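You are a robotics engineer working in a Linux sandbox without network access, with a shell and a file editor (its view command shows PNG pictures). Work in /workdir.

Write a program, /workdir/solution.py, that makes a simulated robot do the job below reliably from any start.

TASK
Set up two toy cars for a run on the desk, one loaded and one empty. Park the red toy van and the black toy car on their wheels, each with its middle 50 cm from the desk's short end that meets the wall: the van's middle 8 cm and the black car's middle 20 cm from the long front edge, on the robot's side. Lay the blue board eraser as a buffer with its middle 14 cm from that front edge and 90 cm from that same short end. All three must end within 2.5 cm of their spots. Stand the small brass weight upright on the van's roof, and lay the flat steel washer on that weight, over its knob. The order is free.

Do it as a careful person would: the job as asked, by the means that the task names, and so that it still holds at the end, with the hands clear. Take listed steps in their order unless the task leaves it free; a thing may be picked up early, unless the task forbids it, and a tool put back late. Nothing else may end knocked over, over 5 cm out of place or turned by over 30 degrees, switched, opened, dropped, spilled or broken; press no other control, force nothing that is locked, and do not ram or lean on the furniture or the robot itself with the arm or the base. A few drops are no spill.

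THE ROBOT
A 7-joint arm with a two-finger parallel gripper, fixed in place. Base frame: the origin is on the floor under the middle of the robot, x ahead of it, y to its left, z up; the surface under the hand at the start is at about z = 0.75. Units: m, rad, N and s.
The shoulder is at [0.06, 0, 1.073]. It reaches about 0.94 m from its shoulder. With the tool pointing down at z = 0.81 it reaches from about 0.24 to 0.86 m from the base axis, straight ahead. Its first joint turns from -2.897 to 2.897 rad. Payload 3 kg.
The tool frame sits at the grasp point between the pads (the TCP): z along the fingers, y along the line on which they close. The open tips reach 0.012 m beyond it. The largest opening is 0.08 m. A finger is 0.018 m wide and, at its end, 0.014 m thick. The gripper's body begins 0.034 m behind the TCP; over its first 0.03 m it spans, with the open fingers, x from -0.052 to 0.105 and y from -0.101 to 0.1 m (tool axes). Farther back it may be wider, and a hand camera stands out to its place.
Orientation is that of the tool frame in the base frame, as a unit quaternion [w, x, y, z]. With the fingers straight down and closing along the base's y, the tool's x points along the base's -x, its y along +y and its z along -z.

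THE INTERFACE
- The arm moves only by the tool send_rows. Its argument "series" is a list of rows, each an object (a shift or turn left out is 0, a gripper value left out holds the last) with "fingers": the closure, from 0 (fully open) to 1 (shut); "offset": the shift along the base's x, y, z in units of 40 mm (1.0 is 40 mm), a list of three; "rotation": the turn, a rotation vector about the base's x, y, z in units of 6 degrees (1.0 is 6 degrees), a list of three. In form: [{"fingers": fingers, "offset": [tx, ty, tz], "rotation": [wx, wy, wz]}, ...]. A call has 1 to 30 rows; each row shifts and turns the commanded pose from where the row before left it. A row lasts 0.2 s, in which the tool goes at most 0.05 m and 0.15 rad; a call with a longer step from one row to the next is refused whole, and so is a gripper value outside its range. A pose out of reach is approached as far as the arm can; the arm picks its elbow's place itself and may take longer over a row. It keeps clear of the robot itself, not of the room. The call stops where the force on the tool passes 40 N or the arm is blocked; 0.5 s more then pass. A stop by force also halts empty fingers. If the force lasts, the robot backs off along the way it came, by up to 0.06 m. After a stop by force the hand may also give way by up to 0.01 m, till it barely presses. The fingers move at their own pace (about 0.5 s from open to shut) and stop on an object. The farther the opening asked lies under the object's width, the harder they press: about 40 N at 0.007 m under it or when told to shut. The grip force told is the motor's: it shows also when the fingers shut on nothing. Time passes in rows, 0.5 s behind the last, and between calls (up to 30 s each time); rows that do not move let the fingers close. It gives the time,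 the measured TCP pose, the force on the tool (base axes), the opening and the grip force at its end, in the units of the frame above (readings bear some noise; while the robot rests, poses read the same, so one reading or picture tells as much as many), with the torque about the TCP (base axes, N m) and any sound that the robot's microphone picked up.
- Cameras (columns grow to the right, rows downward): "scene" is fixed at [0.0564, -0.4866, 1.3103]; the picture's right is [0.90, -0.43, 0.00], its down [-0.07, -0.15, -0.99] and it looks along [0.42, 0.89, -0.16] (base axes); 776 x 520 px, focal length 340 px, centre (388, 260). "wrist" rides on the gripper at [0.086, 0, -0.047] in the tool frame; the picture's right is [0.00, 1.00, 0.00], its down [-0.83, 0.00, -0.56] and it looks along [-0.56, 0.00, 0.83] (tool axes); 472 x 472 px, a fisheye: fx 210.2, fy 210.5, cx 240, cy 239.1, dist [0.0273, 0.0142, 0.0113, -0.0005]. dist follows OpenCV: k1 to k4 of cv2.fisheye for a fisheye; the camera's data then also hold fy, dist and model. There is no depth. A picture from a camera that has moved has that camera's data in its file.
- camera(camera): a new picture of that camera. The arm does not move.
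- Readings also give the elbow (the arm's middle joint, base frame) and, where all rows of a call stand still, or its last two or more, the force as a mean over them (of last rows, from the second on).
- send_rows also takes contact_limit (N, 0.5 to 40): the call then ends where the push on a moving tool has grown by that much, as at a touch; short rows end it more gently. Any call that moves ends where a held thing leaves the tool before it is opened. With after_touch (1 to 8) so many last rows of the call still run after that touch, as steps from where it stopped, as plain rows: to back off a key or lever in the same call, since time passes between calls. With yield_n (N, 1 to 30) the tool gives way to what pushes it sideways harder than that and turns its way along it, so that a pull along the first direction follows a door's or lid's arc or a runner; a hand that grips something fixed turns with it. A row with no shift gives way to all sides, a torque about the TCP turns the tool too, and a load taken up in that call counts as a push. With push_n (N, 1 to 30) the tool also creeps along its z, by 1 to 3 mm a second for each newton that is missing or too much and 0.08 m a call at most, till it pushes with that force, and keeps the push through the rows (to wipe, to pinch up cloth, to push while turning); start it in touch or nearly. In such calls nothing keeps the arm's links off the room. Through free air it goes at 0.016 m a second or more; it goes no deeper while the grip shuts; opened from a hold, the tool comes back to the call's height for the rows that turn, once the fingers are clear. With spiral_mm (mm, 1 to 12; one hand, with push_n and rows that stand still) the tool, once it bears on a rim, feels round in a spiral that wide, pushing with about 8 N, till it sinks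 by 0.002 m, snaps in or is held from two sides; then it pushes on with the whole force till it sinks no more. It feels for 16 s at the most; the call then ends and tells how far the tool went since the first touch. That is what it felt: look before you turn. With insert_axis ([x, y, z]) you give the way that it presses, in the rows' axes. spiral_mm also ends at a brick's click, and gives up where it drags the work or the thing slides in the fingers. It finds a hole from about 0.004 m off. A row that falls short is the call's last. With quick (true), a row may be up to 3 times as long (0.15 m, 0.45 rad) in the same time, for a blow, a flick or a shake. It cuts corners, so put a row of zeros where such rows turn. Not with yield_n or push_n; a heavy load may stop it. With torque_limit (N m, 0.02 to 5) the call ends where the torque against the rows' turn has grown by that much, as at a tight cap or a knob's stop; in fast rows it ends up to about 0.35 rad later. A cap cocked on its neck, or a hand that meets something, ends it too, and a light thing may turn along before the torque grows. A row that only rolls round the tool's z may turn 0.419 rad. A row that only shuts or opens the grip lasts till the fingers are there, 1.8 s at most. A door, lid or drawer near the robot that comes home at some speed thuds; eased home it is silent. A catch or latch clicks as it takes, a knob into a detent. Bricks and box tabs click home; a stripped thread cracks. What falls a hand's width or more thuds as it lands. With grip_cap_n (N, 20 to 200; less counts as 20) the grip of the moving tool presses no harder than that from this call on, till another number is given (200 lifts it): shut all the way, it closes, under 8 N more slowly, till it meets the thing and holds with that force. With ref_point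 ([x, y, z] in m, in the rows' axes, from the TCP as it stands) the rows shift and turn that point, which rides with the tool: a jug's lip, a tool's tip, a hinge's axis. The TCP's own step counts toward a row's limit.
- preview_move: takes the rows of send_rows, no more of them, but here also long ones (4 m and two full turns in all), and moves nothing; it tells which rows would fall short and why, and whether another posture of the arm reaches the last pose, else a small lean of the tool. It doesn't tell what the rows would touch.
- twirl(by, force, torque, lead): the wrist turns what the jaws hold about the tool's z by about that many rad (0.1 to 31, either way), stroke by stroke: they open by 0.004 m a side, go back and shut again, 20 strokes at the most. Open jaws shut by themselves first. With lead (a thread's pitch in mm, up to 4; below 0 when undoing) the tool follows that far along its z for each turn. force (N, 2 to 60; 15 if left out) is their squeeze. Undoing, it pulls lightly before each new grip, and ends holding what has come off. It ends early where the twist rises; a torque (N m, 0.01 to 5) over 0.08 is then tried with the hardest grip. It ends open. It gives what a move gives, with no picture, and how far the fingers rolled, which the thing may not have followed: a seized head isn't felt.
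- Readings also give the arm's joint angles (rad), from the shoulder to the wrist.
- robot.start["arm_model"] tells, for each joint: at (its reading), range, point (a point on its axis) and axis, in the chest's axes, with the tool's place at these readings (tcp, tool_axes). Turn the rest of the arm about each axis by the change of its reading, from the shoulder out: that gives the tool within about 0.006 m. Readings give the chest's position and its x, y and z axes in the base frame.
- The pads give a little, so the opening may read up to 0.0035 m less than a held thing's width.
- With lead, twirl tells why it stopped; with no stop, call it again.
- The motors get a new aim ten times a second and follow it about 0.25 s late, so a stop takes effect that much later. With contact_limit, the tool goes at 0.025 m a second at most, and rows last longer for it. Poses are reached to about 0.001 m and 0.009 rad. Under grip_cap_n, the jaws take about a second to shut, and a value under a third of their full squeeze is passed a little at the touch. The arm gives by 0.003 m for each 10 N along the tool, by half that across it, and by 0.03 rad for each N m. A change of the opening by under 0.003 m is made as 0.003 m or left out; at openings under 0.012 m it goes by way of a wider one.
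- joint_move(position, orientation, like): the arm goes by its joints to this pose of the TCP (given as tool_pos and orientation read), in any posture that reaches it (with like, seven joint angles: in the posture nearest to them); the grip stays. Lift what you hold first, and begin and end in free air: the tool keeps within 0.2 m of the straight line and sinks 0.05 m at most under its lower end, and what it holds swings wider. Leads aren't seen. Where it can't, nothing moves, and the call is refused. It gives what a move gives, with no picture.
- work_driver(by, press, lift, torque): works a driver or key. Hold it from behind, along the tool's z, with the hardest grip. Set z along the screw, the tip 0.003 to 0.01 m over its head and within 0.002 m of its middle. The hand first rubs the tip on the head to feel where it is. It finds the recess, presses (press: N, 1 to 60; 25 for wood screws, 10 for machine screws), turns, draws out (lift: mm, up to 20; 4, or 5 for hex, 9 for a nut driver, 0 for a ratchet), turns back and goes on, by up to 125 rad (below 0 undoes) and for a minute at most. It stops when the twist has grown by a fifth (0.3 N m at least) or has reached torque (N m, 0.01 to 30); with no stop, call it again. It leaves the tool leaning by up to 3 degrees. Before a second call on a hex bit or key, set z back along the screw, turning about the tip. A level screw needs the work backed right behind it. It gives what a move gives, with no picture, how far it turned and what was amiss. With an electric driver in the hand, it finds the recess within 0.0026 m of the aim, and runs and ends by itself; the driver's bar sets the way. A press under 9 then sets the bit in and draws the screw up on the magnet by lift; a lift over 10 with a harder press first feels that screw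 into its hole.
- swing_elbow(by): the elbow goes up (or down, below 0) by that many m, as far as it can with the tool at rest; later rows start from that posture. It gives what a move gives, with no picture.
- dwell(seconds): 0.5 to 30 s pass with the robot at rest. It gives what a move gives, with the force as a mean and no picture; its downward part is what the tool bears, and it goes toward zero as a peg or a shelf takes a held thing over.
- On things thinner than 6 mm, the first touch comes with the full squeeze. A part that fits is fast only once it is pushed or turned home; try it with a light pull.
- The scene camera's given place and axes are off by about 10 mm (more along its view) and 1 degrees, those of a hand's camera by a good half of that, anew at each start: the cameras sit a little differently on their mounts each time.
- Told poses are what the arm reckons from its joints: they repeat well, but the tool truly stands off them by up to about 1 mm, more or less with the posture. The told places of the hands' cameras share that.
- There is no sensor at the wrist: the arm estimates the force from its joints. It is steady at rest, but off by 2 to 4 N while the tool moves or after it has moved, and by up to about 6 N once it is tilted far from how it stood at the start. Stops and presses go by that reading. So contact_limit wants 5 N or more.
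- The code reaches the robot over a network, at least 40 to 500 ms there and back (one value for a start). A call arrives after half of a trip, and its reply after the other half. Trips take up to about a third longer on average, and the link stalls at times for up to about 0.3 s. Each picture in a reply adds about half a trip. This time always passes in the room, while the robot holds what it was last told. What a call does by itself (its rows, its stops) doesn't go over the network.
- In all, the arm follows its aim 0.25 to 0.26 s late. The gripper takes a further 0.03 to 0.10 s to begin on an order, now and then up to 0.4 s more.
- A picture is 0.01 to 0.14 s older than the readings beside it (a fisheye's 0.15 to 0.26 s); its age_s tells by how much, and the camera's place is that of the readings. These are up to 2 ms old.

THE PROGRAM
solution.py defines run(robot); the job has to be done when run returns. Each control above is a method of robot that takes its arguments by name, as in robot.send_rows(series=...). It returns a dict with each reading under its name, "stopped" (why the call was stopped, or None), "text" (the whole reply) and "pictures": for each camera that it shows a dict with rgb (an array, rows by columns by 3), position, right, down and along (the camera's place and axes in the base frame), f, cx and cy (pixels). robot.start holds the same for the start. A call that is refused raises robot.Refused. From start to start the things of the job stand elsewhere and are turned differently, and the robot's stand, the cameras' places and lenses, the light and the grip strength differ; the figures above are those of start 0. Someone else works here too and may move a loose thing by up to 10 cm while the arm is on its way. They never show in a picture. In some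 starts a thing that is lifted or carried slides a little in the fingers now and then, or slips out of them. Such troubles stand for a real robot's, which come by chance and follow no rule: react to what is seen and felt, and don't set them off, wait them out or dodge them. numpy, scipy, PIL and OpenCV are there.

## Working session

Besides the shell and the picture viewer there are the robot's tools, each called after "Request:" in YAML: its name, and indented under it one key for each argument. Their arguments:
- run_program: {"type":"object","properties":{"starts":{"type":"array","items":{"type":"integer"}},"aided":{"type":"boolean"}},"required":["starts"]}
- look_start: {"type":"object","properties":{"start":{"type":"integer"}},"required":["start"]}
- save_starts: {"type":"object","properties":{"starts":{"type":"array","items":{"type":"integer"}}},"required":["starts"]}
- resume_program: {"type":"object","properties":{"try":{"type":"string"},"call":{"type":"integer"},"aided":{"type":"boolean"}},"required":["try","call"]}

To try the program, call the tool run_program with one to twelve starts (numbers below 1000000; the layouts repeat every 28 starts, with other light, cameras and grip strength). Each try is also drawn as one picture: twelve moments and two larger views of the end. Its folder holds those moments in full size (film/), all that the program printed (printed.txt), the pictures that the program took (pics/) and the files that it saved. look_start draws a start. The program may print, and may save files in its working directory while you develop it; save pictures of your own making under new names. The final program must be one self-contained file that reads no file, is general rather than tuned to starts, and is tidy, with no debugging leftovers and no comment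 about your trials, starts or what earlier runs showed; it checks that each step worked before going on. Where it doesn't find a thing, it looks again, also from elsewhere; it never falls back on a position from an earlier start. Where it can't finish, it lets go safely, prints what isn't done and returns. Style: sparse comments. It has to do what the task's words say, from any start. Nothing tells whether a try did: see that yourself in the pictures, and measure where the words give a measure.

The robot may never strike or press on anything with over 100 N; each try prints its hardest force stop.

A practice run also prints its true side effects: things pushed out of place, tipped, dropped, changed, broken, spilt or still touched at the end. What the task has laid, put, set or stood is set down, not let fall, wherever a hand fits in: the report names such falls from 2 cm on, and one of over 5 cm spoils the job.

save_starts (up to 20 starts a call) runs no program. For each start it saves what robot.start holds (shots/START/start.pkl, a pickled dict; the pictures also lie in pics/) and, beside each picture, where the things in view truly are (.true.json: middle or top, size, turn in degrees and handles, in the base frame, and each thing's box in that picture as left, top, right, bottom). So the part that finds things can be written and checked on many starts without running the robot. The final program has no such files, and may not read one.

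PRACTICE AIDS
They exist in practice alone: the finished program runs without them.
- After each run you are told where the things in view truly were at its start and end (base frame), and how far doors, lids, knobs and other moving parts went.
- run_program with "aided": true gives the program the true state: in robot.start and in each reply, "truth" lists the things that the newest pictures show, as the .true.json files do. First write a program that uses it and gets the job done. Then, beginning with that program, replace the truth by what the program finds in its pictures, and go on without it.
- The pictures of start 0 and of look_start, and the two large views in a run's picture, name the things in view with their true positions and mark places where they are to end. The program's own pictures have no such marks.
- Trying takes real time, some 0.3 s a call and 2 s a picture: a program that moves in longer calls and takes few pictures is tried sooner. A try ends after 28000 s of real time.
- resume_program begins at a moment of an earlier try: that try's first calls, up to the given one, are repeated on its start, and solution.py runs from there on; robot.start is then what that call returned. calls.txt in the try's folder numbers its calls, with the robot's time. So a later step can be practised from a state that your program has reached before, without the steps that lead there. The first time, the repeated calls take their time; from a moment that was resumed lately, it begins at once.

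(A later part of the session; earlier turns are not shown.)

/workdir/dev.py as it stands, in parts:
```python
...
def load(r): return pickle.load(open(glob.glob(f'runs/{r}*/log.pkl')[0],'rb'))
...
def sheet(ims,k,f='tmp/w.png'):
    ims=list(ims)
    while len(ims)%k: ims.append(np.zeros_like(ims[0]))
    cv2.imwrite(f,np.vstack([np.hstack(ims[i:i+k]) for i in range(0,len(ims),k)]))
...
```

```bash
cd /workdir && ls -la . src tmp runs | head -100 && cat src/a_view.py src/b_desk.py
```

```text
.:
total 84
drwxr-xr-x  8 agent agent 4096 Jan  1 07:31 .
drwxr-xr-x 22 root  root  4096 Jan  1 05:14 ..
-rw-r--r--  1 agent agent 1553 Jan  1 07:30 dev.py
-rw-r--r--  1 agent agent 3399 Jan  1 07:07 exp_t.py
-rw-r--r--  1 agent agent  128 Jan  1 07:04 mk.sh
drwxr-xr-x  2 agent agent 4096 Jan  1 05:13 pics
-rw-r--r--  1 agent agent 6984 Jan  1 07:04 proto1.py
-rw-r--r--  1 agent agent 7459 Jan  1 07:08 proto2.py
-rw-r--r--  1 agent agent 8165 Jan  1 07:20 proto3.py
drwxr-xr-x 19 agent agent 4096 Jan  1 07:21 runs
drwxr-xr-x 30 agent agent 4096 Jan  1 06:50 shots
-rw-r--r--  1 agent agent 8165 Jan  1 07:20 solution.py
drwxr-xr-x  2 agent agent 4096 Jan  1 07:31 src
drwxr-xr-x  3 agent agent 4096 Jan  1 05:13 start0
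-rw-r--r--  1 agent agent  562 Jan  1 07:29 t_cal.py
-rw-r--r--  1 agent agent  923 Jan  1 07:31 t_desk.py
drwxr-xr-x  2 agent agent 4096 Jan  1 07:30 tmp

runs:
total 76
drwxr-xr-x 19 agent agent 4096 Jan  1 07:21 .
drwxr-xr-x  8 agent agent 4096 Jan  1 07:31 ..
drwxr-xr-x  4 agent agent 4096 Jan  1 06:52 003_start0
drwxr-xr-x  4 agent agent 4096 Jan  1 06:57 004_start0
drwxr-xr-x  4 agent agent 4096 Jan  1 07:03 005_start0
drwxr-xr-x  4 agent agent 4096 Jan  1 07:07 006_start0
drwxr-xr-x  4 agent agent 4096 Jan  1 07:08 007_start0
drwxr-xr-x  4 agent agent 4096 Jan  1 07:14 008_start1
drwxr-xr-x  4 agent agent 4096 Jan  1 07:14 008_start2
drwxr-xr-x  4 agent agent 4096 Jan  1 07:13 008_start6
drwxr-xr-x  4 agent agent 4096 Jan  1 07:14 008_start8
drwxr-xr-x  4 agent agent 4096 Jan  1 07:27 009_start10
drwxr-xr-x  4 agent agent 4096 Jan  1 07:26 009_start12
drwxr-xr-x  4 agent agent 4096 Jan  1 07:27 009_start13
drwxr-xr-x  4 agent agent 4096 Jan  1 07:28 009_start14
drwxr-xr-x  4 agent agent 4096 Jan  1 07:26 009_start16
drwxr-xr-x  4 agent agent 4096 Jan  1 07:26 009_start23
drwxr-xr-x  4 agent agent 4096 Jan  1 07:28 009_start3
drwxr-xr-x  4 agent agent 4096 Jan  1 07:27 009_start5

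src:
total 24
drwxr-xr-x 2 agent agent 4096 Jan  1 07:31 .
drwxr-xr-x 8 agent agent 4096 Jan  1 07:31 ..
-rw-r--r-- 1 agent agent 9372 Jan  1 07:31 a_view.py
-rw-r--r-- 1 agent agent 2533 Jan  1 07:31 b_desk.py

tmp:
total 2844
drwxr-xr-x 2 agent agent    4096 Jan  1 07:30 .
drwxr-xr-x 8 agent agent    4096 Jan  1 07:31 ..
-rw-r--r-- 1 agent agent     196 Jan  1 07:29 mount_009_start10.pkl
-rw-r--r-- 1 agent agent     196 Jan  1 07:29 mount_009_start12.pkl
-rw-r--r-- 1 agent agent     196 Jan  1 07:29 mount_009_start13.pkl
-rw-r--r-- 1 agent agent     196 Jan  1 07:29 mount_009_start14.pkl
-rw-r--r-- 1 agent agent     196 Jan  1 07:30 mount_009_start16.pkl
-rw-r--r-- 1 agent agent     196 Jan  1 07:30 mount_009_start23.pkl
-rw-r--r-- 1 agent agent     196 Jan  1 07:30 mount_009_start3.pkl
-rw-r--r-- 1 agent agent     196 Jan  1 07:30 mount_009_start5.pkl
-rw-r--r-- 1 agent agent 1254952 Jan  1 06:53 s.png
-rw-r--r-- 1 agent agent 1612284 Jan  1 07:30 w.png
import itertools

import cv2
import numpy as np
from scipy import ndimage
from scipy.optimize import least_squares, minimize
from scipy.sparse import csr_matrix
from scipy.sparse.csgraph import dijkstra
from scipy.spatial.transform import Rotation

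TOP = 0.75
TIP = 0.012
LENS = np.array([0.086, 0.0, -0.047])


def heading(deg):
    return np.array([np.cos(np.radians(deg)), np.sin(np.radians(deg))])


def bearing(vec):
    return float(np.degrees(np.arctan2(vec[1], vec[0])))


def wrap(deg, about=0.0, period=360.0):
    return (deg - about + period / 2) % period - period / 2 + about


def spin(deg):
    return Rotation.from_euler("z", deg, degrees=True).as_matrix()


def attitude(yaw, tilt=0.0):
    """Tool axes: the camera looks toward `yaw`, and `tilt` leans the hand that way."""
    return Rotation.from_euler("ZY", [yaw, tilt], degrees=True).as_matrix() @ np.diag([-1.0, 1.0, -1.0])


def from_quaternion(q):
    return Rotation.from_quat([q[1], q[2], q[3], q[0]]).as_matrix()


def corners(xs, ys, zs):
    return np.array(list(itertools.product(xs, ys, zs)), float)


def lifted(xy, z):
    xy = np.asarray(xy, float)
    return np.concatenate([xy, np.broadcast_to(z, xy.shape[:-1])[..., None]], -1)


def blur(image, sigma):
    return cv2.GaussianBlur(image, (0, 0), sigma)


def ramp(x, zero, one):
    return np.clip((x - zero) / (one - zero), 0, 1)


def grid(centre, half_x, half_y, step, yaw=0.0):
    """Points of a level raster; columns run along `yaw`."""
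    nx, ny = round(half_x / step), round(half_y / step)
    a, b = np.meshgrid(np.arange(-nx, nx + 1) * step, np.arange(-ny, ny + 1) * step)
    return np.asarray(centre[:2]) + a[..., None] * heading(yaw) + b[..., None] * heading(yaw + 90)


class View:
    """A wrist picture. `mount` is the shared correction of the camera's place and turn."""

    def __init__(self, picture, reading, mount):
        self.rgb = blur(picture["rgb"].astype(np.float32), 0.6)
        self.focal = np.array([picture["f"], picture["fy"]])
        self.centre = np.array([picture["cx"], picture["cy"]])
        self.dist = np.asarray(picture["dist"], float)
        axes = np.array([picture["right"], picture["down"], picture["along"]]).T
        self.told_axes = Rotation.from_matrix(axes).as_matrix()
        self.told_place = np.asarray(picture["position"], float)
        self.mount = mount
        self.tcp = np.array(reading["tool_pos"])
        self.tool = from_quaternion(reading["orientation"])
        self.clear = self.find_clear(reading["gripper_width"])
        self.classify()

    def pose(self, mount=None):
        mount = self.mount if mount is None else mount
        return (self.told_place + self.told_axes @ mount[:3],
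                self.told_axes @ Rotation.from_rotvec(mount[3:]).as_matrix())

    def distort(self, angle):
        return angle * (1 + angle ** 2 * np.polyval(self.dist[::-1], angle ** 2))

    def project(self, points):
        place, axes = self.pose()
        d = (points - place) @ axes
        r = np.maximum(np.hypot(d[..., 0], d[..., 1]), 1e-9)
        scale = self.distort(np.arctan2(r, d[..., 2])) / r
        return (self.centre + self.focal * d[..., :2] * scale[..., None]).astype(np.float32)

    def rays(self, pixels):
        d = (pixels - self.centre) / self.focal
        r = np.maximum(np.linalg.norm(d, axis=-1), 1e-9)
        angles = np.linspace(0, 1.6, 800)
        angle = np.interp(r, self.distort(angles), angles)
        return lifted(d * (np.sin(angle) / r)[..., None], np.cos(angle))

    def land(self, rays, z=TOP, mount=None):
        place, axes = self.pose(mount)
        d = rays @ axes.T
        return place[:2] + d[..., :2] * ((z - place[2]) / np.minimum(d[..., 2], -1e-3))[..., None]

    def sample(self, image, points):
        px = self.project(points)
        return cv2.remap(image, px[..., 0], px[..., 1], cv2.INTER_LINEAR)

    def find_clear(self, opening):
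        """1 where the picture shows the room, 0 on the hand and outside the lens's circle."""
        rows, cols = self.rgb.shape[:2]
        mask = np.zeros((rows, cols), np.uint8)
        cv2.circle(mask, tuple(int(c) for c in self.centre), int(1.12 * self.focal[0]), 1, -1)
        mask[:3] = mask[:, :3] = mask[:, -3:] = 0
        pad = 0.002 if self.mount.any() else 0.009
        for side in (-1, 1):
            inner = opening / 2 - pad
            finger = np.vstack([
                corners([-0.009 - pad, 0.009 + pad], side * (inner + np.array([0, 0.015 + 2 * pad])), [TIP + pad, -0.008]),
                corners([-0.011 - pad, 0.011 + pad], side * (inner + np.array([0, 0.030 + 2 * pad])), [-0.022, -0.036])])
            outline = cv2.convexHull(self.project(self.tcp + finger @ self.tool.T))
            cv2.fillConvexPoly(mask, outline.astype(np.int32), 0)
        edge = corners([0.022], np.linspace(-0.11, 0.11, 23), [-0.034 + pad])
        line = self.project(self.tcp + edge @ self.tool.T)
        cv2.fillPoly(mask, [np.vstack([line, [cols, line[-1, 1]], [cols, rows], [0, rows], [0, line[0, 1]]]).astype(np.int32)], 0)
        return mask.astype(np.float32)

    def classify(self):
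        """Colours are taken relative to the desk's wood, which evens out light and colour cast."""
        log = np.log(self.rgb + 8)
        red, blue = log[..., 0] - log[..., 1], log[..., 1] - log[..., 2]
        usable = (self.clear > 0) & (self.rgb.max(-1) < 250) & (self.rgb[..., 0] > 90)
        woody = usable & (red > 0.08) & (red < 0.42) & (blue > 0.08) & (blue < 0.45)
        wood = np.median(log[woody], 0) if woody.sum() > 500 else np.log([208.0, 170.0, 136.0])
        self.log = log
        self.light = log[..., 1] - wood[1]
        self.red = red - (wood[0] - wood[1])
        self.yellow = blue - (wood[1] - wood[2])
        self.warmth = ((self.rgb[..., 0] - self.rgb[..., 2]) / (np.exp(wood[0]) - np.exp(wood[2]))).astype(np.float32)
        self.plain = (ramp(np.abs(self.red - 0.0), 0.3, 0.2) * ramp(np.abs(self.yellow), 0.4, 0.3)
                      * ramp(self.light, -0.7, -0.5)).astype(np.float32)


def grain(view, points, step):
    """The fine pattern of the desk's top in a raster, and where it can be trusted."""
    ok = view.sample(view.clear * view.plain, lifted(points, TOP)) > 0.9
    place = view.pose()[0]
    ok &= np.linalg.norm(points - place[:2], axis=-1) < 1.3 * (place[2] - TOP)
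    ok = cv2.erode(ok.astype(np.uint8), np.ones((7, 7), np.uint8)) > 0
    grey = view.sample(view.log.mean(-1), lifted(points, TOP))
    fine = blur(grey, 0.0008 / step) - blur(grey, 0.0035 / step)
    return fine / np.sqrt(blur(fine * fine, 0.012 / step) + 1e-5), ok


def match_patches(a, b, size, search):
    """Pixel pairs that show the same wood, each with the sharpness of its match."""
    (fine_a, ok_a), (fine_b, ok_b) = a, b
    whole = cv2.erode((ok_a & ok_b).astype(np.uint8), np.ones((2 * size + 1,) * 2, np.uint8))
    far = size + search
    found = []
    for r, c in np.argwhere(whole[far:-far:size, far:-far:size]) * size + far:
        score = cv2.matchTemplate(fine_b[r - far:r + far + 1, c - far:c + far + 1],
                                  fine_a[r - size:r + size + 1, c - size:c + size + 1], cv2.TM_CCOEFF_NORMED)
        _, best, _, (i, j) = cv2.minMaxLoc(score)
        if best < 0.4 or min(i, j) == 0 or max(i, j) == 2 * search:
            continue
        s = score[j - 1:j + 2, i - 1:i + 2]
        cross = (s[0, 2] + s[2, 0] - s[0, 0] - s[2, 2]) / 4
        curve = np.array([[2 * s[1, 1] - s[1, 0] - s[1, 2], cross], [cross, 2 * s[1, 1] - s[0, 1] - s[2, 1]]])
        values, vectors = np.linalg.eigh(curve)
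        if values[0] > 1e-4:
            shift = np.linalg.solve(curve, [(s[1, 2] - s[1, 0]) / 2, (s[2, 1] - s[0, 1]) / 2])
            weight = vectors * np.sqrt(values / values[1]) @ vectors.T * best
            found.append(([c, r], [c + i - search, r + j - search] + np.clip(shift, -1, 1), weight))
    return found


def calibrate(views, points, step, on_top):
    """Find how the camera sits on its mount from the wood seen with the hand turned different ways."""
    mount = views[0].mount
    spread = np.array([0.006] * 3 + [0.012] * 3)
    origin, along, across = points[0, 0], points[0, 1] - points[0, 0], points[1, 0] - points[0, 0]
    for size, search, scale in ((24, 26, 0.003), (18, 8, 0.001), (14, 3, 0.0004), (14, 3, 0.0003)):
        rasters = [(fine, ok & on_top) for fine, ok in (grain(v, points, step) for v in views)]
        pairs = []
        for i, j in itertools.combinations(range(len(views)), 2):
            found = match_patches(rasters[i], rasters[j], size, search)
            if found:
                at_i, at_j, weight = (np.array(x) for x in zip(*found))
                rays = [views[k].rays(views[k].project(lifted(origin + at[:, :1] * along + at[:, 1:] * across, TOP)))
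                        for k, at in ((i, at_i), (j, at_j))]
                pairs.append((views[i], views[j], *rays, weight @ np.array([along, across]) / step))

        def misfit(m):
            gaps = [np.einsum("nij,nj->ni", w, a.land(ra, TOP, m) - b.land(rb, TOP, m)).ravel()
                    for a, b, ra, rb, w in pairs]
            return np.concatenate(gaps + [m / spread * scale])

        fit = least_squares(misfit, mount, loss="cauchy", f_scale=scale, x_scale=spread)
        mount[:] = fit.x
    return len(fit.fun) // 2, float(np.median(np.abs(fit.fun)))
class Desk:
    """Desk coordinates: u from the end at the wall, v from the front edge."""

    def __init__(self, corner, yaw):
        self.corner, self.yaw = np.asarray(corner, float), yaw
        self.axes = np.array([heading(yaw), heading(yaw + 90)])

    def point(self, u, v):
        return self.corner + np.array([u, v]) @ self.axes

    def coords(self, xy):
        return (np.asarray(xy)[..., :2] - self.corner) @ self.axes.T


def warmth_map(views, points, z):
    total, weight = 0, 0
    for view in views:
        place = view.pose()[0]
        slant = np.linalg.norm(points - place[:2], axis=-1) / (place[2] - z)
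        w = (view.sample(view.clear, lifted(points, z)) > 0.99) * (slant < 2) / (0.3 + slant ** 2) ** 2
        total = total + w * np.clip(view.sample(view.warmth, lifted(points, z)), 0, 1.3)
        weight = weight + w
    return np.where(weight > 0, total / np.maximum(weight, 1e-9), np.nan)


def rise(warmth, width, least):
    """For each row of a raster, how much more like wood the rows after it are than those before."""
    step = ndimage.correlate1d(warmth, np.r_[-np.ones(width), 0, np.ones(width)] / width, axis=0, cval=np.nan, mode="constant")
    seen = np.isfinite(step).sum(1)
    return np.nansum(step, 1) / np.maximum(seen, least)


def find_front_edge(views, near=None):
    """The desk's long edge as (direction along it, distance from the base axis, strength)."""
    step = 0.004 if near is None else 0.001
    yaws = np.arange(-150, -20, 1.5) if near is None else near[0] + np.arange(-2.4, 2.5, 0.15)
    middle, half = (0.45, 0.32) if near is None else (near[1], 0.04)
    best = (0, 0, -1)
    for yaw in yaws:
        points = grid(middle * heading(yaw + 90), 0.6, 0.01, 0.01, yaw)[1] + \
            np.arange(-half, half, step)[:, None, None] * heading(yaw + 90)
        score = rise(warmth_map(views, points, TOP - 0.011), 4, 50)
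        if score.max() > best[2]:
            best = (float(yaw), middle - half + step * score.argmax(), float(score.max()))
    return best


def find_end(views, yaw, distance):
    """The desk's end on the robot's left as (place along the front edge, strength)."""
    places = np.arange(-1.0, -0.1, 0.002)
    across = np.arange(0.03, 0.26, 0.005)
    points = places[:, None, None] * heading(yaw) + (distance + across)[None, :, None] * heading(yaw + 90)
    warmth = warmth_map(views, points, TOP - 0.006)
    score = np.minimum(rise(warmth, 3, 30), rise(warmth, 25, 30) + 0.2)
    return float(places[score.argmax()]), float(score.max())
```

```bash
cd /workdir && cat dev.py && cat proto3.py && cat t_cal.py
```

```text
import pickle,cv2,numpy as np,glob
def load(r): return pickle.load(open(glob.glob(f'runs/{r}*/log.pkl')[0],'rb'))
def proj(p,X):
    d=(np.asarray(X,float)-p['position'])@np.array([p['right'],p['down'],p['along']]).T
    r=np.hypot(d[...,0],d[...,1]);t=np.arctan2(r,d[...,2]);k=p['dist'];t2=t*t
    s=t*(1+t2*(k[0]+t2*(k[1]+t2*(k[2]+t2*k[3]))))/np.maximum(r,1e-9)
    return np.stack([p['cx']+p['f']*s*d[...,0],p['cy']+p['fy']*s*d[...,1]],-1)
def crop(im,c,h,n=300): return cv2.resize(cv2.getRectSubPix(np.ascontiguousarray(im[:,:,::-1]),(2*h,2*h),(float(c[0]),float(c[1]))),(n,n),interpolation=cv2.INTER_CUBIC)
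def sheet(ims,k,f='tmp/w.png'):
    ims=list(ims)
    while len(ims)%k: ims.append(np.zeros_like(ims[0]))
    cv2.imwrite(f,np.vstack([np.hstack(ims[i:i+k]) for i in range(0,len(ims),k)]))
def deskframe(e):
    D=e['all']['oak desk']; a=np.radians(D['yaw']);v=np.array([np.cos(a),np.sin(a)]);u=np.array([np.sin(a),-np.cos(a)])
    return np.array(D['centre'][:2])-v*D['size'][0]/2-u*D['size'][1]/2,u,v
def src(*names):
    g={}
    exec(''.join(open(f).read()+'\n\n' for f in sorted(glob.glob('src/*.py'))),g); return g
def mkview(S,e,m): return S['View'](e['pic'],dict(tool_pos=e['pos'],orientation=e['quat'],gripper_width=e['w']),m)
import os
def runs(pat='00[589]*'):
    for d in sorted(glob.glob('runs/'+pat)):
        r=os.path.basename(d); f=glob.glob(f'tmp/mount_{r}.pkl') or glob.glob(f'tmp/mount_{r[:3]}.pkl')
        if os.path.exists(d+'/log.pkl') and f: yield r,pickle.load(open(d+'/log.pkl','rb')),pickle.load(open(f[0],'rb'))
import pickle, time
import numpy as np, cv2
from scipy.spatial.transform import Rotation as Rot

def quat(q): return Rot.from_quat([q[1],q[2],q[3],q[0]]).as_matrix()
DOWN=np.diag([-1.,1,-1])
def ori(yaw,tilt=0):
    return Rot.from_euler('ZY',[yaw,tilt],degrees=True).as_matrix()@DOWN
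def dirv(a): return np.array([np.cos(np.radians(a)),np.sin(np.radians(a))])
class Lost(Exception): pass
class Arm:
    def __init__(s,robot):
        s.robot=robot; s.r=robot.start; s.p=np.array(s.r['tool_pos']); s.yaw=0.; s.tilt=0.; s.R=quat(s.r['orientation']); s.log=[]; s.T={}; s.upd(s.r)
    def upd(s,r):
        for t in r.get('truth',[]): s.T[t['name']]=t
    def send(s,rows,**kw):
        r=s.robot.send_rows(series=rows,**kw); s.r=r
        if r['stopped']:
            print('   STOP',r['stopped'][:150],r['tool_pos'],r['wrist_force'],r['gripper_width'],[k for k in r if 'sound' in k or 'hear' in k])
            s.p=np.array(r['tool_pos']); s.R=quat(r['orientation'])
        elif np.linalg.norm(s.p-r['tool_pos'])>0.004:
            print('   SHORT',s.p,r['text']); s.p=np.array(r['tool_pos'])
        return r
    def move(s,p,yaw=None,tilt=None,f=None,step=0.035,**kw):
        yaw=s.yaw if yaw is None else yaw; tilt=s.tilt if tilt is None else tilt
        p=np.array(p,float)
        n=int(max(1,np.ceil(np.linalg.norm(p-s.p)/step),np.ceil(np.hypot(yaw-s.yaw,tilt-s.tilt)/7)))
        P=[(s.p+(p-s.p)*t,s.yaw+(yaw-s.yaw)*t,s.tilt+(tilt-s.tilt)*t) for t in np.arange(1,n+1)/n]
        P.append(P[-1])
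        for i in range(0,len(P),30):
            rows=[]
            for q,y,t in P[i:i+30]:
                R=ori(y,t); rows.append({'offset':list((q-s.p)/0.04),'rotation':list(np.degrees(Rot.from_matrix(R@s.R.T).as_rotvec())/6)})
                if f is not None: rows[-1]['fingers']=f
                s.p,s.R,s.yaw,s.tilt=q,R,y,t
            r=s.send(rows,**kw)
            if r['stopped']:
                s.yaw+=(np.degrees(np.arctan2(-s.R[0,1],s.R[1,1]))-s.yaw+180)%360-180
                s.tilt=np.degrees(np.arcsin(s.R[2,0]))
                return False
        return True
    def elbow(s):
        if abs(s.r['joint angles'][2])>0.3:
            a=s.r; s.r=s.robot.swing_elbow(by=0.3); print('   ELBOW',a['joint angles'],a['elbow'],s.r['joint angles'],s.r['elbow'],np.round(np.array(s.r['tool_pos'])-a['tool_pos'],4),s.r['stopped'],s.r['time_s']-a['time_s'])
    def grip(s,w):
        s.send([{'fingers':float(np.clip(1-w/0.08,0,1))},{},{}]); return s.r['gripper_width']
    def shot(s,tag):
        r=s.robot.camera(camera='wrist'); s.upd(r)
        s.log.append(dict(tag=tag,pic=r['pictures']['wrist'],truth=r['truth'],all=dict(s.T),pos=s.r['tool_pos'],quat=s.r['orientation'],w=s.r['gripper_width'],yaw=s.yaw,tilt=s.tilt))
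    def fly(s,p,yaw,tilt=0,z=0.96,f=None):
        s.move([*s.p[:2],max(z,s.p[2])]); s.move([*p[:2],max(z,p[2])],yaw,tilt,f=f); s.elbow(); s.move(p)

import sys,io
def run(robot):
    A=Arm(robot)
    o=sys.stdout; sys.stdout=open('out.txt','w')
    try: job(A)
    finally: sys.stdout.close(); sys.stdout=o; pickle.dump(A.log,open('log.pkl','wb'))

def job(A):
    D=A.T['oak desk']; v=dirv(45);u=dirv(-45); c=np.array(D['centre'][:2])-v*D['size'][0]/2-u*D['size'][1]/2
    W=lambda a,b:c+a*u+b*v
    U=lambda p:np.array([(p[:2]-c)@u,(p[:2]-c)@v])
    A.shot('start')
    A.move([*A.p[:2],max(A.p[2],0.98)])
    for a,b,y in [(0.30,0.08,135),(0.30,0.22,45),(0.47,0.03,45),(0.55,0.30,195),(0.70,0.03,45),(0.72,0.20,-30),(0.92,0.22,45),(0.95,0.03,45),(1.12,0.03,25),(1.20,0.15,135),(1.0,0.36,180),(0.82,0.38,215)]:
        A.move([*(W(a,b)+0.086*dirv(y)),0.975],y); A.elbow(); A.shot('survey')
    pos=lambda n:np.array(A.T[n]['centre'])
    def say(tag,n):
        t=A.T[n]; print(tag,n,t['centre'],t['yaw'],t['tilt'],t['foot_top_z'],'rel',np.round((np.array(t['centre'])-A.r['tool_pos'])*1000,1),'w',A.r['gripper_width'],A.r['finger_force'],'t',A.r['time_s'])
    def nearmic(p): return np.linalg.norm(U(p)-[0.675,0.318])<0.2
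    def look(n,yaw,tilt=0):
        p=pos(n); first=True
        if n=='black toy car': vs=[(0.05,yaw,tilt,0.86),(0.0,yaw,tilt,0.82)]
        elif nearmic(p): vs=[(0.0,yaw,0,0.85),(0,yaw,0,0.81)]
        else: vs=[(0.03,yaw+(70 if yaw<90 else -70),0,0.85),(0.075,yaw,0,0.81),(0.0,yaw,0,0.80)]
        for d,y,t,z in vs:
            q=[*(p[:2]+d*dirv(y)),z]
            if first: A.fly(q,y,t,f=0)
            else: A.move(q,y,t)
            first=False; A.shot('look '+n)
        say('look',n)
        return np.linalg.norm(pos(n)-p)<0.004
    def pick(n,yawf,z,w,tilt=0):
        for _ in range(3):
            if look(n,yawf(),tilt): break
            print('MOVED',n)
        p=pos(n); y=yawf()
        A.move([*p[:2],0.80],y,tilt,f=1-w/0.08)
        if n=='washer':
            A.move([*p[:2],0.767],step=0.005,contact_limit=8);A.move([*p[:2],0.758],step=0.0005,contact_limit=5); A.move(A.p+[0,0,0.0003])
        else: A.move([*p[:2],z],step=0.005,contact_limit=10)
        pass
        A.grip(0); A.shot('grip '+n); say('grip',n)
        return A.r['tool_pos'][2]
    def carry(n,z0,g,yaw,h):
        ok=A.move([*A.p[:2],z0+h],step=0.015); pass
        if not ok: return False
        a=U(A.p);b=U(g)
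        if n=='black toy car': way=[(W(0.88,0.14),135),(W(0.52,0.13),135)]
        elif nearmic(A.p) and a[1]>0.2: way=[(A.p[:2]-0.05*dirv(A.yaw),A.yaw),(W(a[0]+0.02,0.13),A.yaw)]
        else: way=[(W(a[0],min(a[1],0.13)),A.yaw)]
        for q,y in way+[(g,yaw)]:
            ok=A.move([*q,z0+h],y,step=0.025)
            if not ok: return False
        A.shot('carry '+n); say('carry',n)
        return True
    def place(n,z,w,touch=True):
        A.move([*A.p[:2],z+0.008],step=0.01); A.shot('over '+n); say('over',n)
        A.move([*A.p[:2],z-(0.003 if touch else 0)],step=0.0007,contact_limit=5); A.shot('set '+n)
        A.grip(A.r['gripper_width']+0.005); A.grip(w); pass
        A.move(A.p+[0,0,0.045],step=0.01); A.shot('up '+n); say('up',n)
    def lost(n):
        A.robot.dwell(seconds=1.5);A.shot('lost '+n); say('LOST',n); A.move(A.p+[0,0,0.05],f=0);A.shot('lost '+n); say('LOST',n)
    def near(a,ref): return (a-ref+90)%180-90+ref
    def wy(n):
        p=pos(n)
        if nearmic(p): d=W(0.675,0.318)-p[:2]; return np.degrees(np.arctan2(d[1],d[0]))
        for m in('washer','twenty gram weight','board eraser'):
            if m!=n and np.linalg.norm(pos(m)-p)<0.08: return 135
        return 45
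    n='red toy van'
    for _ in range(1):
        z=pick(n,lambda:near(A.T[n]['yaw'],45),0.766,0.055)
        if carry(n,z,W(0.5,0.08),-45,0.036): place(n,z,0.05); break
        lost(n)
    n='black toy car'
    for _ in range(1):
        z=pick(n,lambda:near(A.T[n]['yaw'],150),0.7675,0.048,30)
        if carry(n,z,W(0.5,0.2),135,0.036): place(n,z,0.05); break
        lost(n)
    OFF=[0.002,0.012,0.016,0.020,0.005,0.024][int(A.robot.start['tool_pos'][0]*1e4)%6]; print('OFF',OFF)
    van=lambda:pos('red toy van')[:2]-OFF*dirv(A.T['red toy van']['yaw'])
    n='twenty gram weight'
    for _ in range(1):
        z=pick(n,lambda:wy(n),0.764,0.034)
        if carry(n,z,van(),45,0.036): place(n,z+0.024,0.035); break
        lost(n)
    g=van()
    for d,y,z in((0.0,45,0.825),(0.075,45,0.845),(0.03,135,0.84)):
        A.move([*(g+d*dirv(y)),z],y); A.shot('loaded')
    t=A.T['red toy van'];q=pos('twenty gram weight')-pos('red toy van'); print('ROOF',OFF,q[:2]@dirv(t['yaw']),q[:2]@dirv(t['yaw']+90),A.T['twenty gram weight'])
    n='washer'
    for _ in range(1):
        z=pick(n,lambda:wy(n),0.762,0.036)
        if carry(n,z,pos('twenty gram weight')[:2],45,0.05): place(n,z+0.024+0.012,0.04,False); break
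        lost(n)
    g=van()
    for d,y in((0.08,45),(0.0,135),(0.0,-30)):
        A.move([*(g+d*dirv(y)),0.84],y,f=0); A.shot('stack')
    n='board eraser'
    for _ in range(1):
        z=pick(n,lambda:near(A.T[n]['yaw'],45),0.768,0.07)
        if carry(n,z,W(0.9,0.14),45,0.02): place(n,z,0.065); break
        lost(n)
    for a,b,y in [(0.9,0.03,45),(0.5,0.03,45)]:
        A.fly([*(W(a,b)+0.086*dirv(y)),0.92],y,f=0); A.shot('end')
    for n in('red toy van','black toy car','board eraser','twenty gram weight','washer'): say('end',n); print(U(pos(n)))
from dev import *
import time,os,sys
S=src(); np.set_printoptions(suppress=True,precision=2,linewidth=200)
for d in sorted(glob.glob('runs/009*')):
  r=os.path.basename(d); L=pickle.load(open(d+'/log.pkl','rb')); c,u,v=deskframe(L[0])
  P=S['grid'](c+0.7*u+0.2*v,0.65,0.22,0.001,-45); on=((P-c)@v>0.03)
  m=np.zeros(6); V=[mkview(S,e,m) for e in L if e['tag']=='survey']
  t=time.time(); n,res=S['calibrate'](V,P,0.001,on)
  print(r,len(V),n,round(res*1000,3),m[:3]*1000,np.degrees(m[3:]),round(time.time()-t,1))
  pickle.dump(m,open(f'tmp/mount_{r}.pkl','wb'))
```

```bash
cd /workdir && sed -i "s#runs/009\*#runs/00[58]*#" t_cal.py && python t_cal.py
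```

```text
005_start0 10 5163 0.204 [-1.93  1.56 -1.8 ] [ 0.36 -0.21  0.02] 10.0
008_start1 10 8539 0.141 [-1.96 -0.78 -0.43] [ 0.2  -0.41 -0.15] 10.6
008_start2 10 7572 0.171 [7.42 4.22 6.35] [-0.13  0.01  0.12] 9.6
008_start6 10 8328 0.142 [-4.12  6.01 -2.34] [-0.13  0.4  -0.15] 11.0
008_start8 10 8768 0.186 [1.34 3.33 3.58] [-0.32 -0.11  0.37] 10.7
```

```bash
cd /workdir && python -c "
from dev import *
L=load('009_start12')
for i,e in enumerate(L): print(i,e['tag'],e['pos'],round(e['yaw']),e['tilt'],e['w'])
sheet([e['pic']['rgb'][:,:,::-1] for e in L[1:13]],4)
print(L[0]['all'].keys()); print(L[5]['all']['red toy van'])
"
```

```text
0 start [0.2261, 0.4183, 1.0014] 0 0.0 0.08
1 survey [0.0801, 0.6686, 0.9758] 135 0.0 0.08
2 survey [0.295, 0.7635, 0.9747] 45 0.0 0.08
3 survey [0.2867, 0.5135, 0.9751] 45 0.0 0.08
4 survey [0.39, 0.5642, 0.9757] 195 0.0 0.08
5 survey [0.4493, 0.3504, 0.9753] 45 0.0 0.08
6 survey [0.5979, 0.3527, 0.9756] -30 0.0 0.08
7 survey [0.7396, 0.3293, 0.9756] 45 0.0 0.08
8 survey [0.6256, 0.1744, 0.9752] 45 0.0 0.08
9 survey [0.7629, 0.0295, 0.9757] 25 0.0 0.08
10 survey [0.7671, 0.0823, 0.9754] 135 0.0 0.08
11 survey [0.7483, 0.3112, 0.9756] 180 0.0 0.08
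12 survey [0.6511, 0.4034, 0.9753] 215 0.0 0.08
13 look red toy van [0.6435, 0.2625, 0.85] 115 0.0 0.08
14 look red toy van [0.7094, 0.2887, 0.8101] 45 0.0 0.08
15 look red toy van [0.6562, 0.2352, 0.8009] 45 0.0 0.08
16 grip red toy van [0.6568, 0.2347, 0.7658] 45 0.0 0.029
17 carry red toy van [0.2826, 0.4662, 0.8018] -45 0.0 0.0288
18 over red toy van [0.2821, 0.4662, 0.7741] -45 0.0 0.0288
19 set red toy van [0.2826, 0.4664, 0.7659] -42 0.024652593821950043 0.0288
20 up red toy van [0.2819, 0.4654, 0.8108] -42 0.024652593821950043 0.0498
21 look black toy car [0.7799, 0.3675, 0.8595] 163 30.0 0.0798
22 look black toy car [0.8279, 0.3523, 0.8196] 163 30.0 0.0798
23 grip black toy car [0.828, 0.3525, 0.768] 163 30.0 0.029
24 carry black toy car [0.3693, 0.5499, 0.8039] 135 30.0 0.029
25 over black toy car [0.3694, 0.5499, 0.7764] 135 30.0 0.029
26 set black toy car [0.3687, 0.5508, 0.7682] 135 29.765744737530788 0.029
27 up black toy car [0.3691, 0.5507, 0.8123] 135 29.765744737530788 0.0499
28 look twenty gram weight [0.6099, 0.4271, 0.8498] 113 0.0 0.08
29 look twenty gram weight [0.6104, 0.4271, 0.8097] 113 0.0 0.08
30 grip twenty gram weight [0.6105, 0.4261, 0.7639] 113 0.0 0.0147
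31 carry twenty gram weight [0.2659, 0.4833, 0.7995] 45 0.0 0.0147
32 over twenty gram weight [0.2654, 0.483, 0.796] 45 0.0 0.0147
33 set twenty gram weight [0.266, 0.4833, 0.787] 45 0.10599449670180222 0.0147
34 up twenty gram weight [0.2654, 0.4832, 0.8312] 45 0.10599449670180222 0.0347
35 loaded [0.265, 0.4826, 0.8246] 45 0.10599449670180222 0.0347
36 loaded [0.3179, 0.5358, 0.845] 45 0.10599449670180222 0.0347
37 loaded [0.2442, 0.5046, 0.8398] 135 0.10599449670180222 0.0347
38 look washer [0.5618, 0.1684, 0.8492] 115 0.0 0.08
39 look washer [0.6276, 0.1946, 0.8093] 45 0.0 0.08
40 look washer [0.5744, 0.1411, 0.7996] 45 0.0 0.08
41 grip washer [0.5744, 0.1415, 0.7624] 45 0.10591389822889816 0.0229
42 carry washer [0.2659, 0.4835, 0.8121] 45 0.10591389822889816 0.0229
43 over washer [0.2663, 0.4833, 0.8062] 45 0.10591389822889816 0.0229
44 set washer [0.2668, 0.4833, 0.7976] 45 0.10591389822889816 0.0229
45 up washer [0.2662, 0.4835, 0.8427] 45 0.10591389822889816 0.0398
46 stack [0.3237, 0.5381, 0.8389] 45 0.10591389822889816 0.0798
47 stack [0.2665, 0.4803, 0.8392] 135 0.10591389822889816 0.0798
48 stack [0.2665, 0.4809, 0.8398] -30 0.10591389822889816 0.0798
49 look board eraser [0.4434, 0.3437, 0.8495] 115 0.0 0.0798
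50 look board eraser [0.5094, 0.3704, 0.8096] 45 0.0 0.0798
51 look board eraser [0.4555, 0.317, 0.7996] 45 0.0 0.0798
52 grip board eraser [0.4558, 0.3169, 0.767] 45 0.0 0.0334
53 carry board eraser [0.6088, 0.2255, 0.7857] 45 0.0 0.0334
54 over board eraser [0.609, 0.2261, 0.7745] 45 0.0 0.0334
55 set board eraser [0.6088, 0.2263, 0.7666] 45 0.04386812884696219 0.0334
56 up board eraser [0.6087, 0.226, 0.8119] 45 0.04386812884696219 0.0651
57 end [0.5905, 0.2079, 0.9203] 45 0.0 0.08
58 end [0.3076, 0.4919, 0.9204] 45 0.0 0.08
dict_keys(['red toy van', 'oak desk', 'black toy car', 'board eraser', 'twenty gram weight', 'washer', 'microphone mute key', 'microphone head', 'kit leaflet', 'desk microphone'])
{'name': 'red toy van', 'centre': [0.656, 0.235, 0.764], 'size': [0.076, 0.03, 0.02], 'yaw': 45.0, 'tilt': 0, 'foot_top_z': [0.753, 0.774]}
```

View /workdir/tmp/w.png

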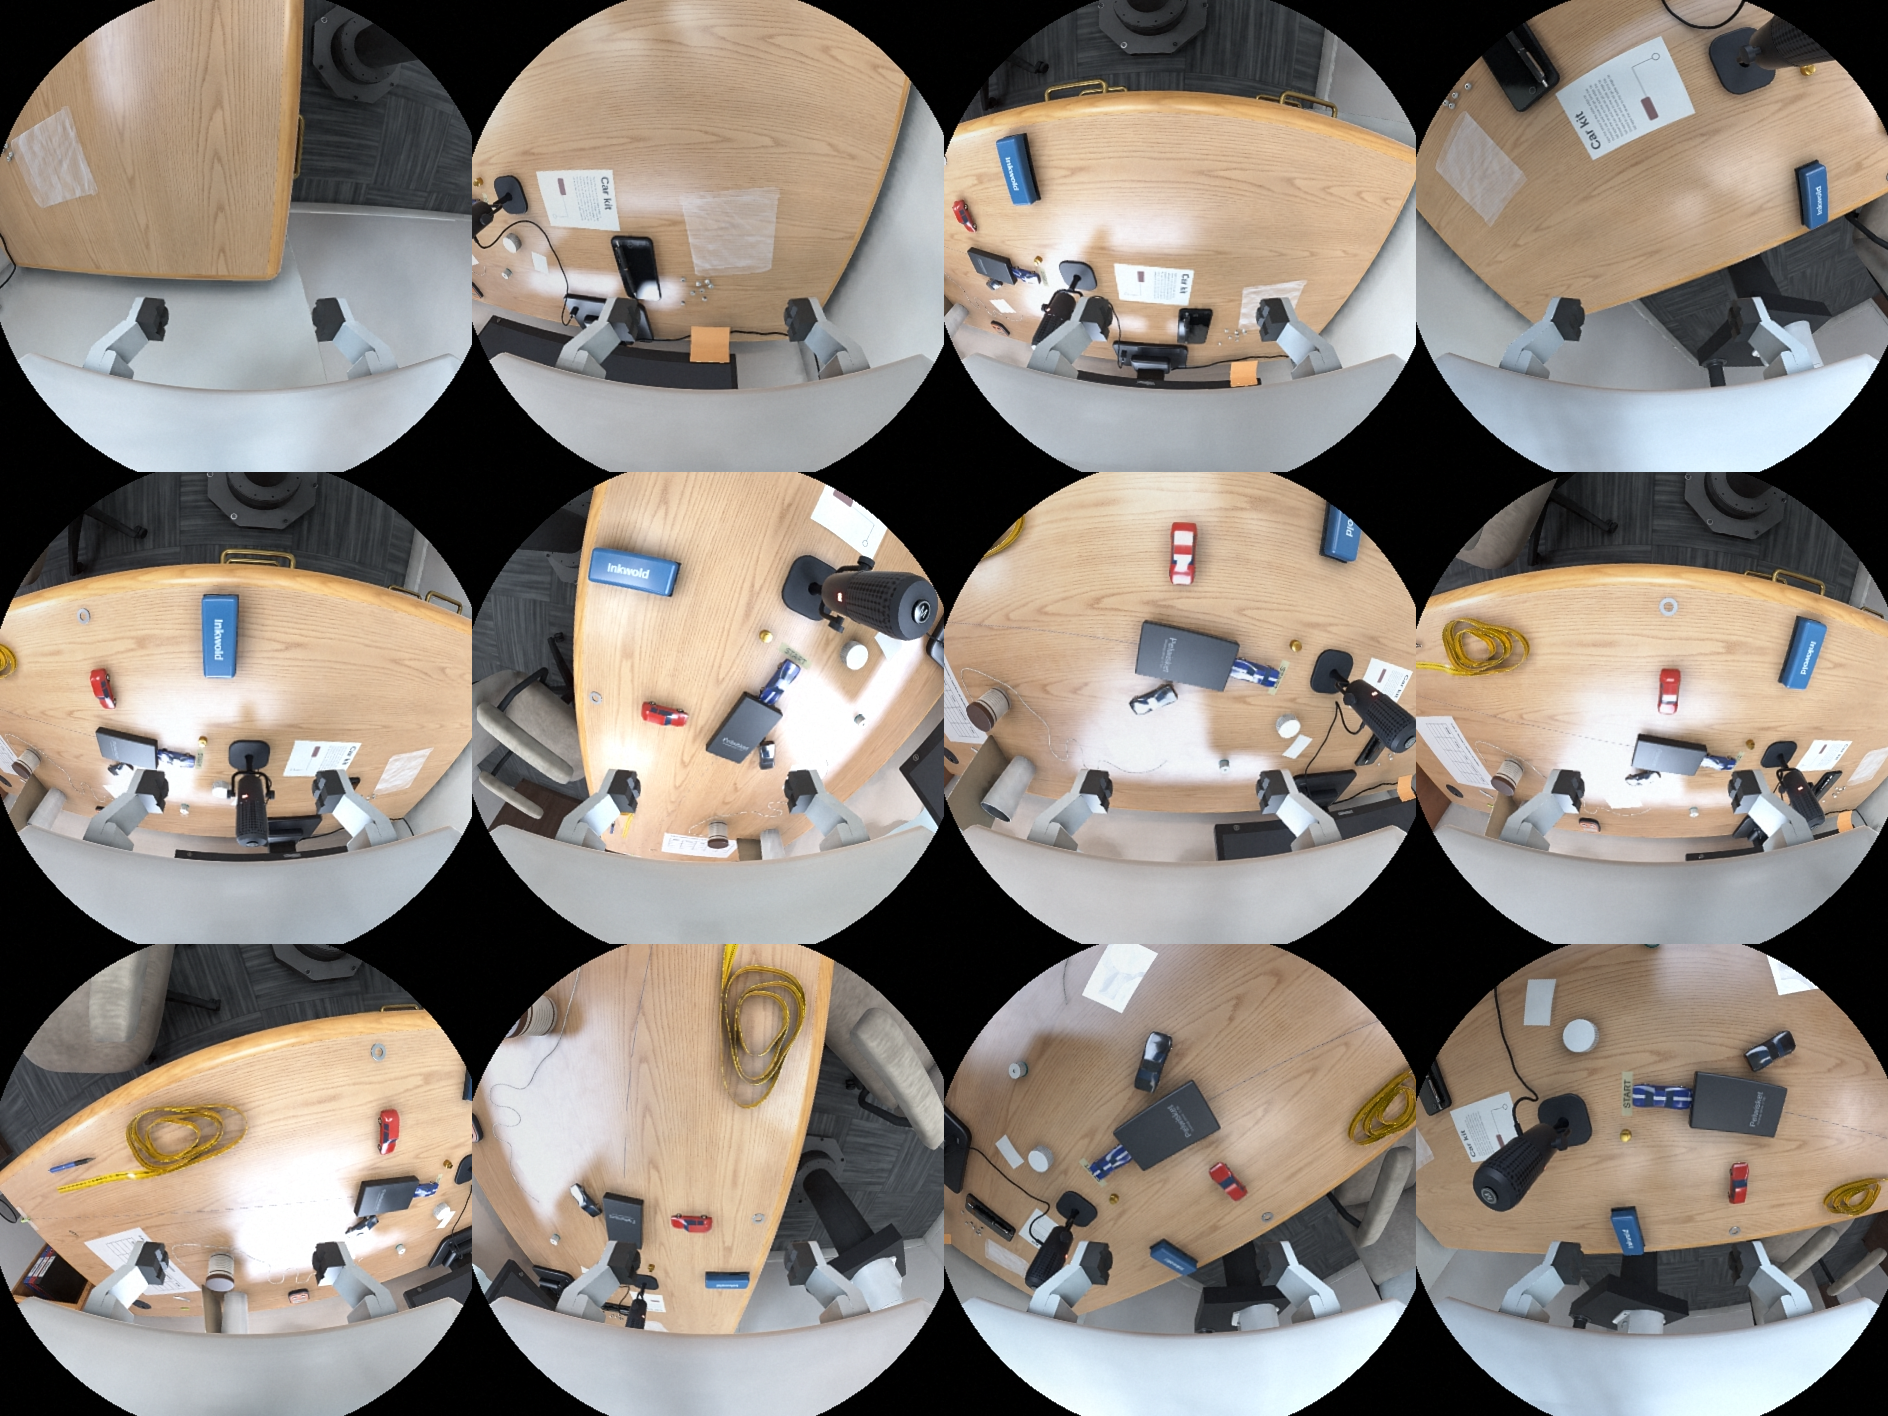

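```bash
cd /workdir && python -c "
from dev import *
L=load('009_start12')
sheet([L[i]['pic']['rgb'][:,:,::-1] for i in (14,15,16,21,22,23,29,30,33,36,39,43)],4)
"
```

```text
(no output)
```

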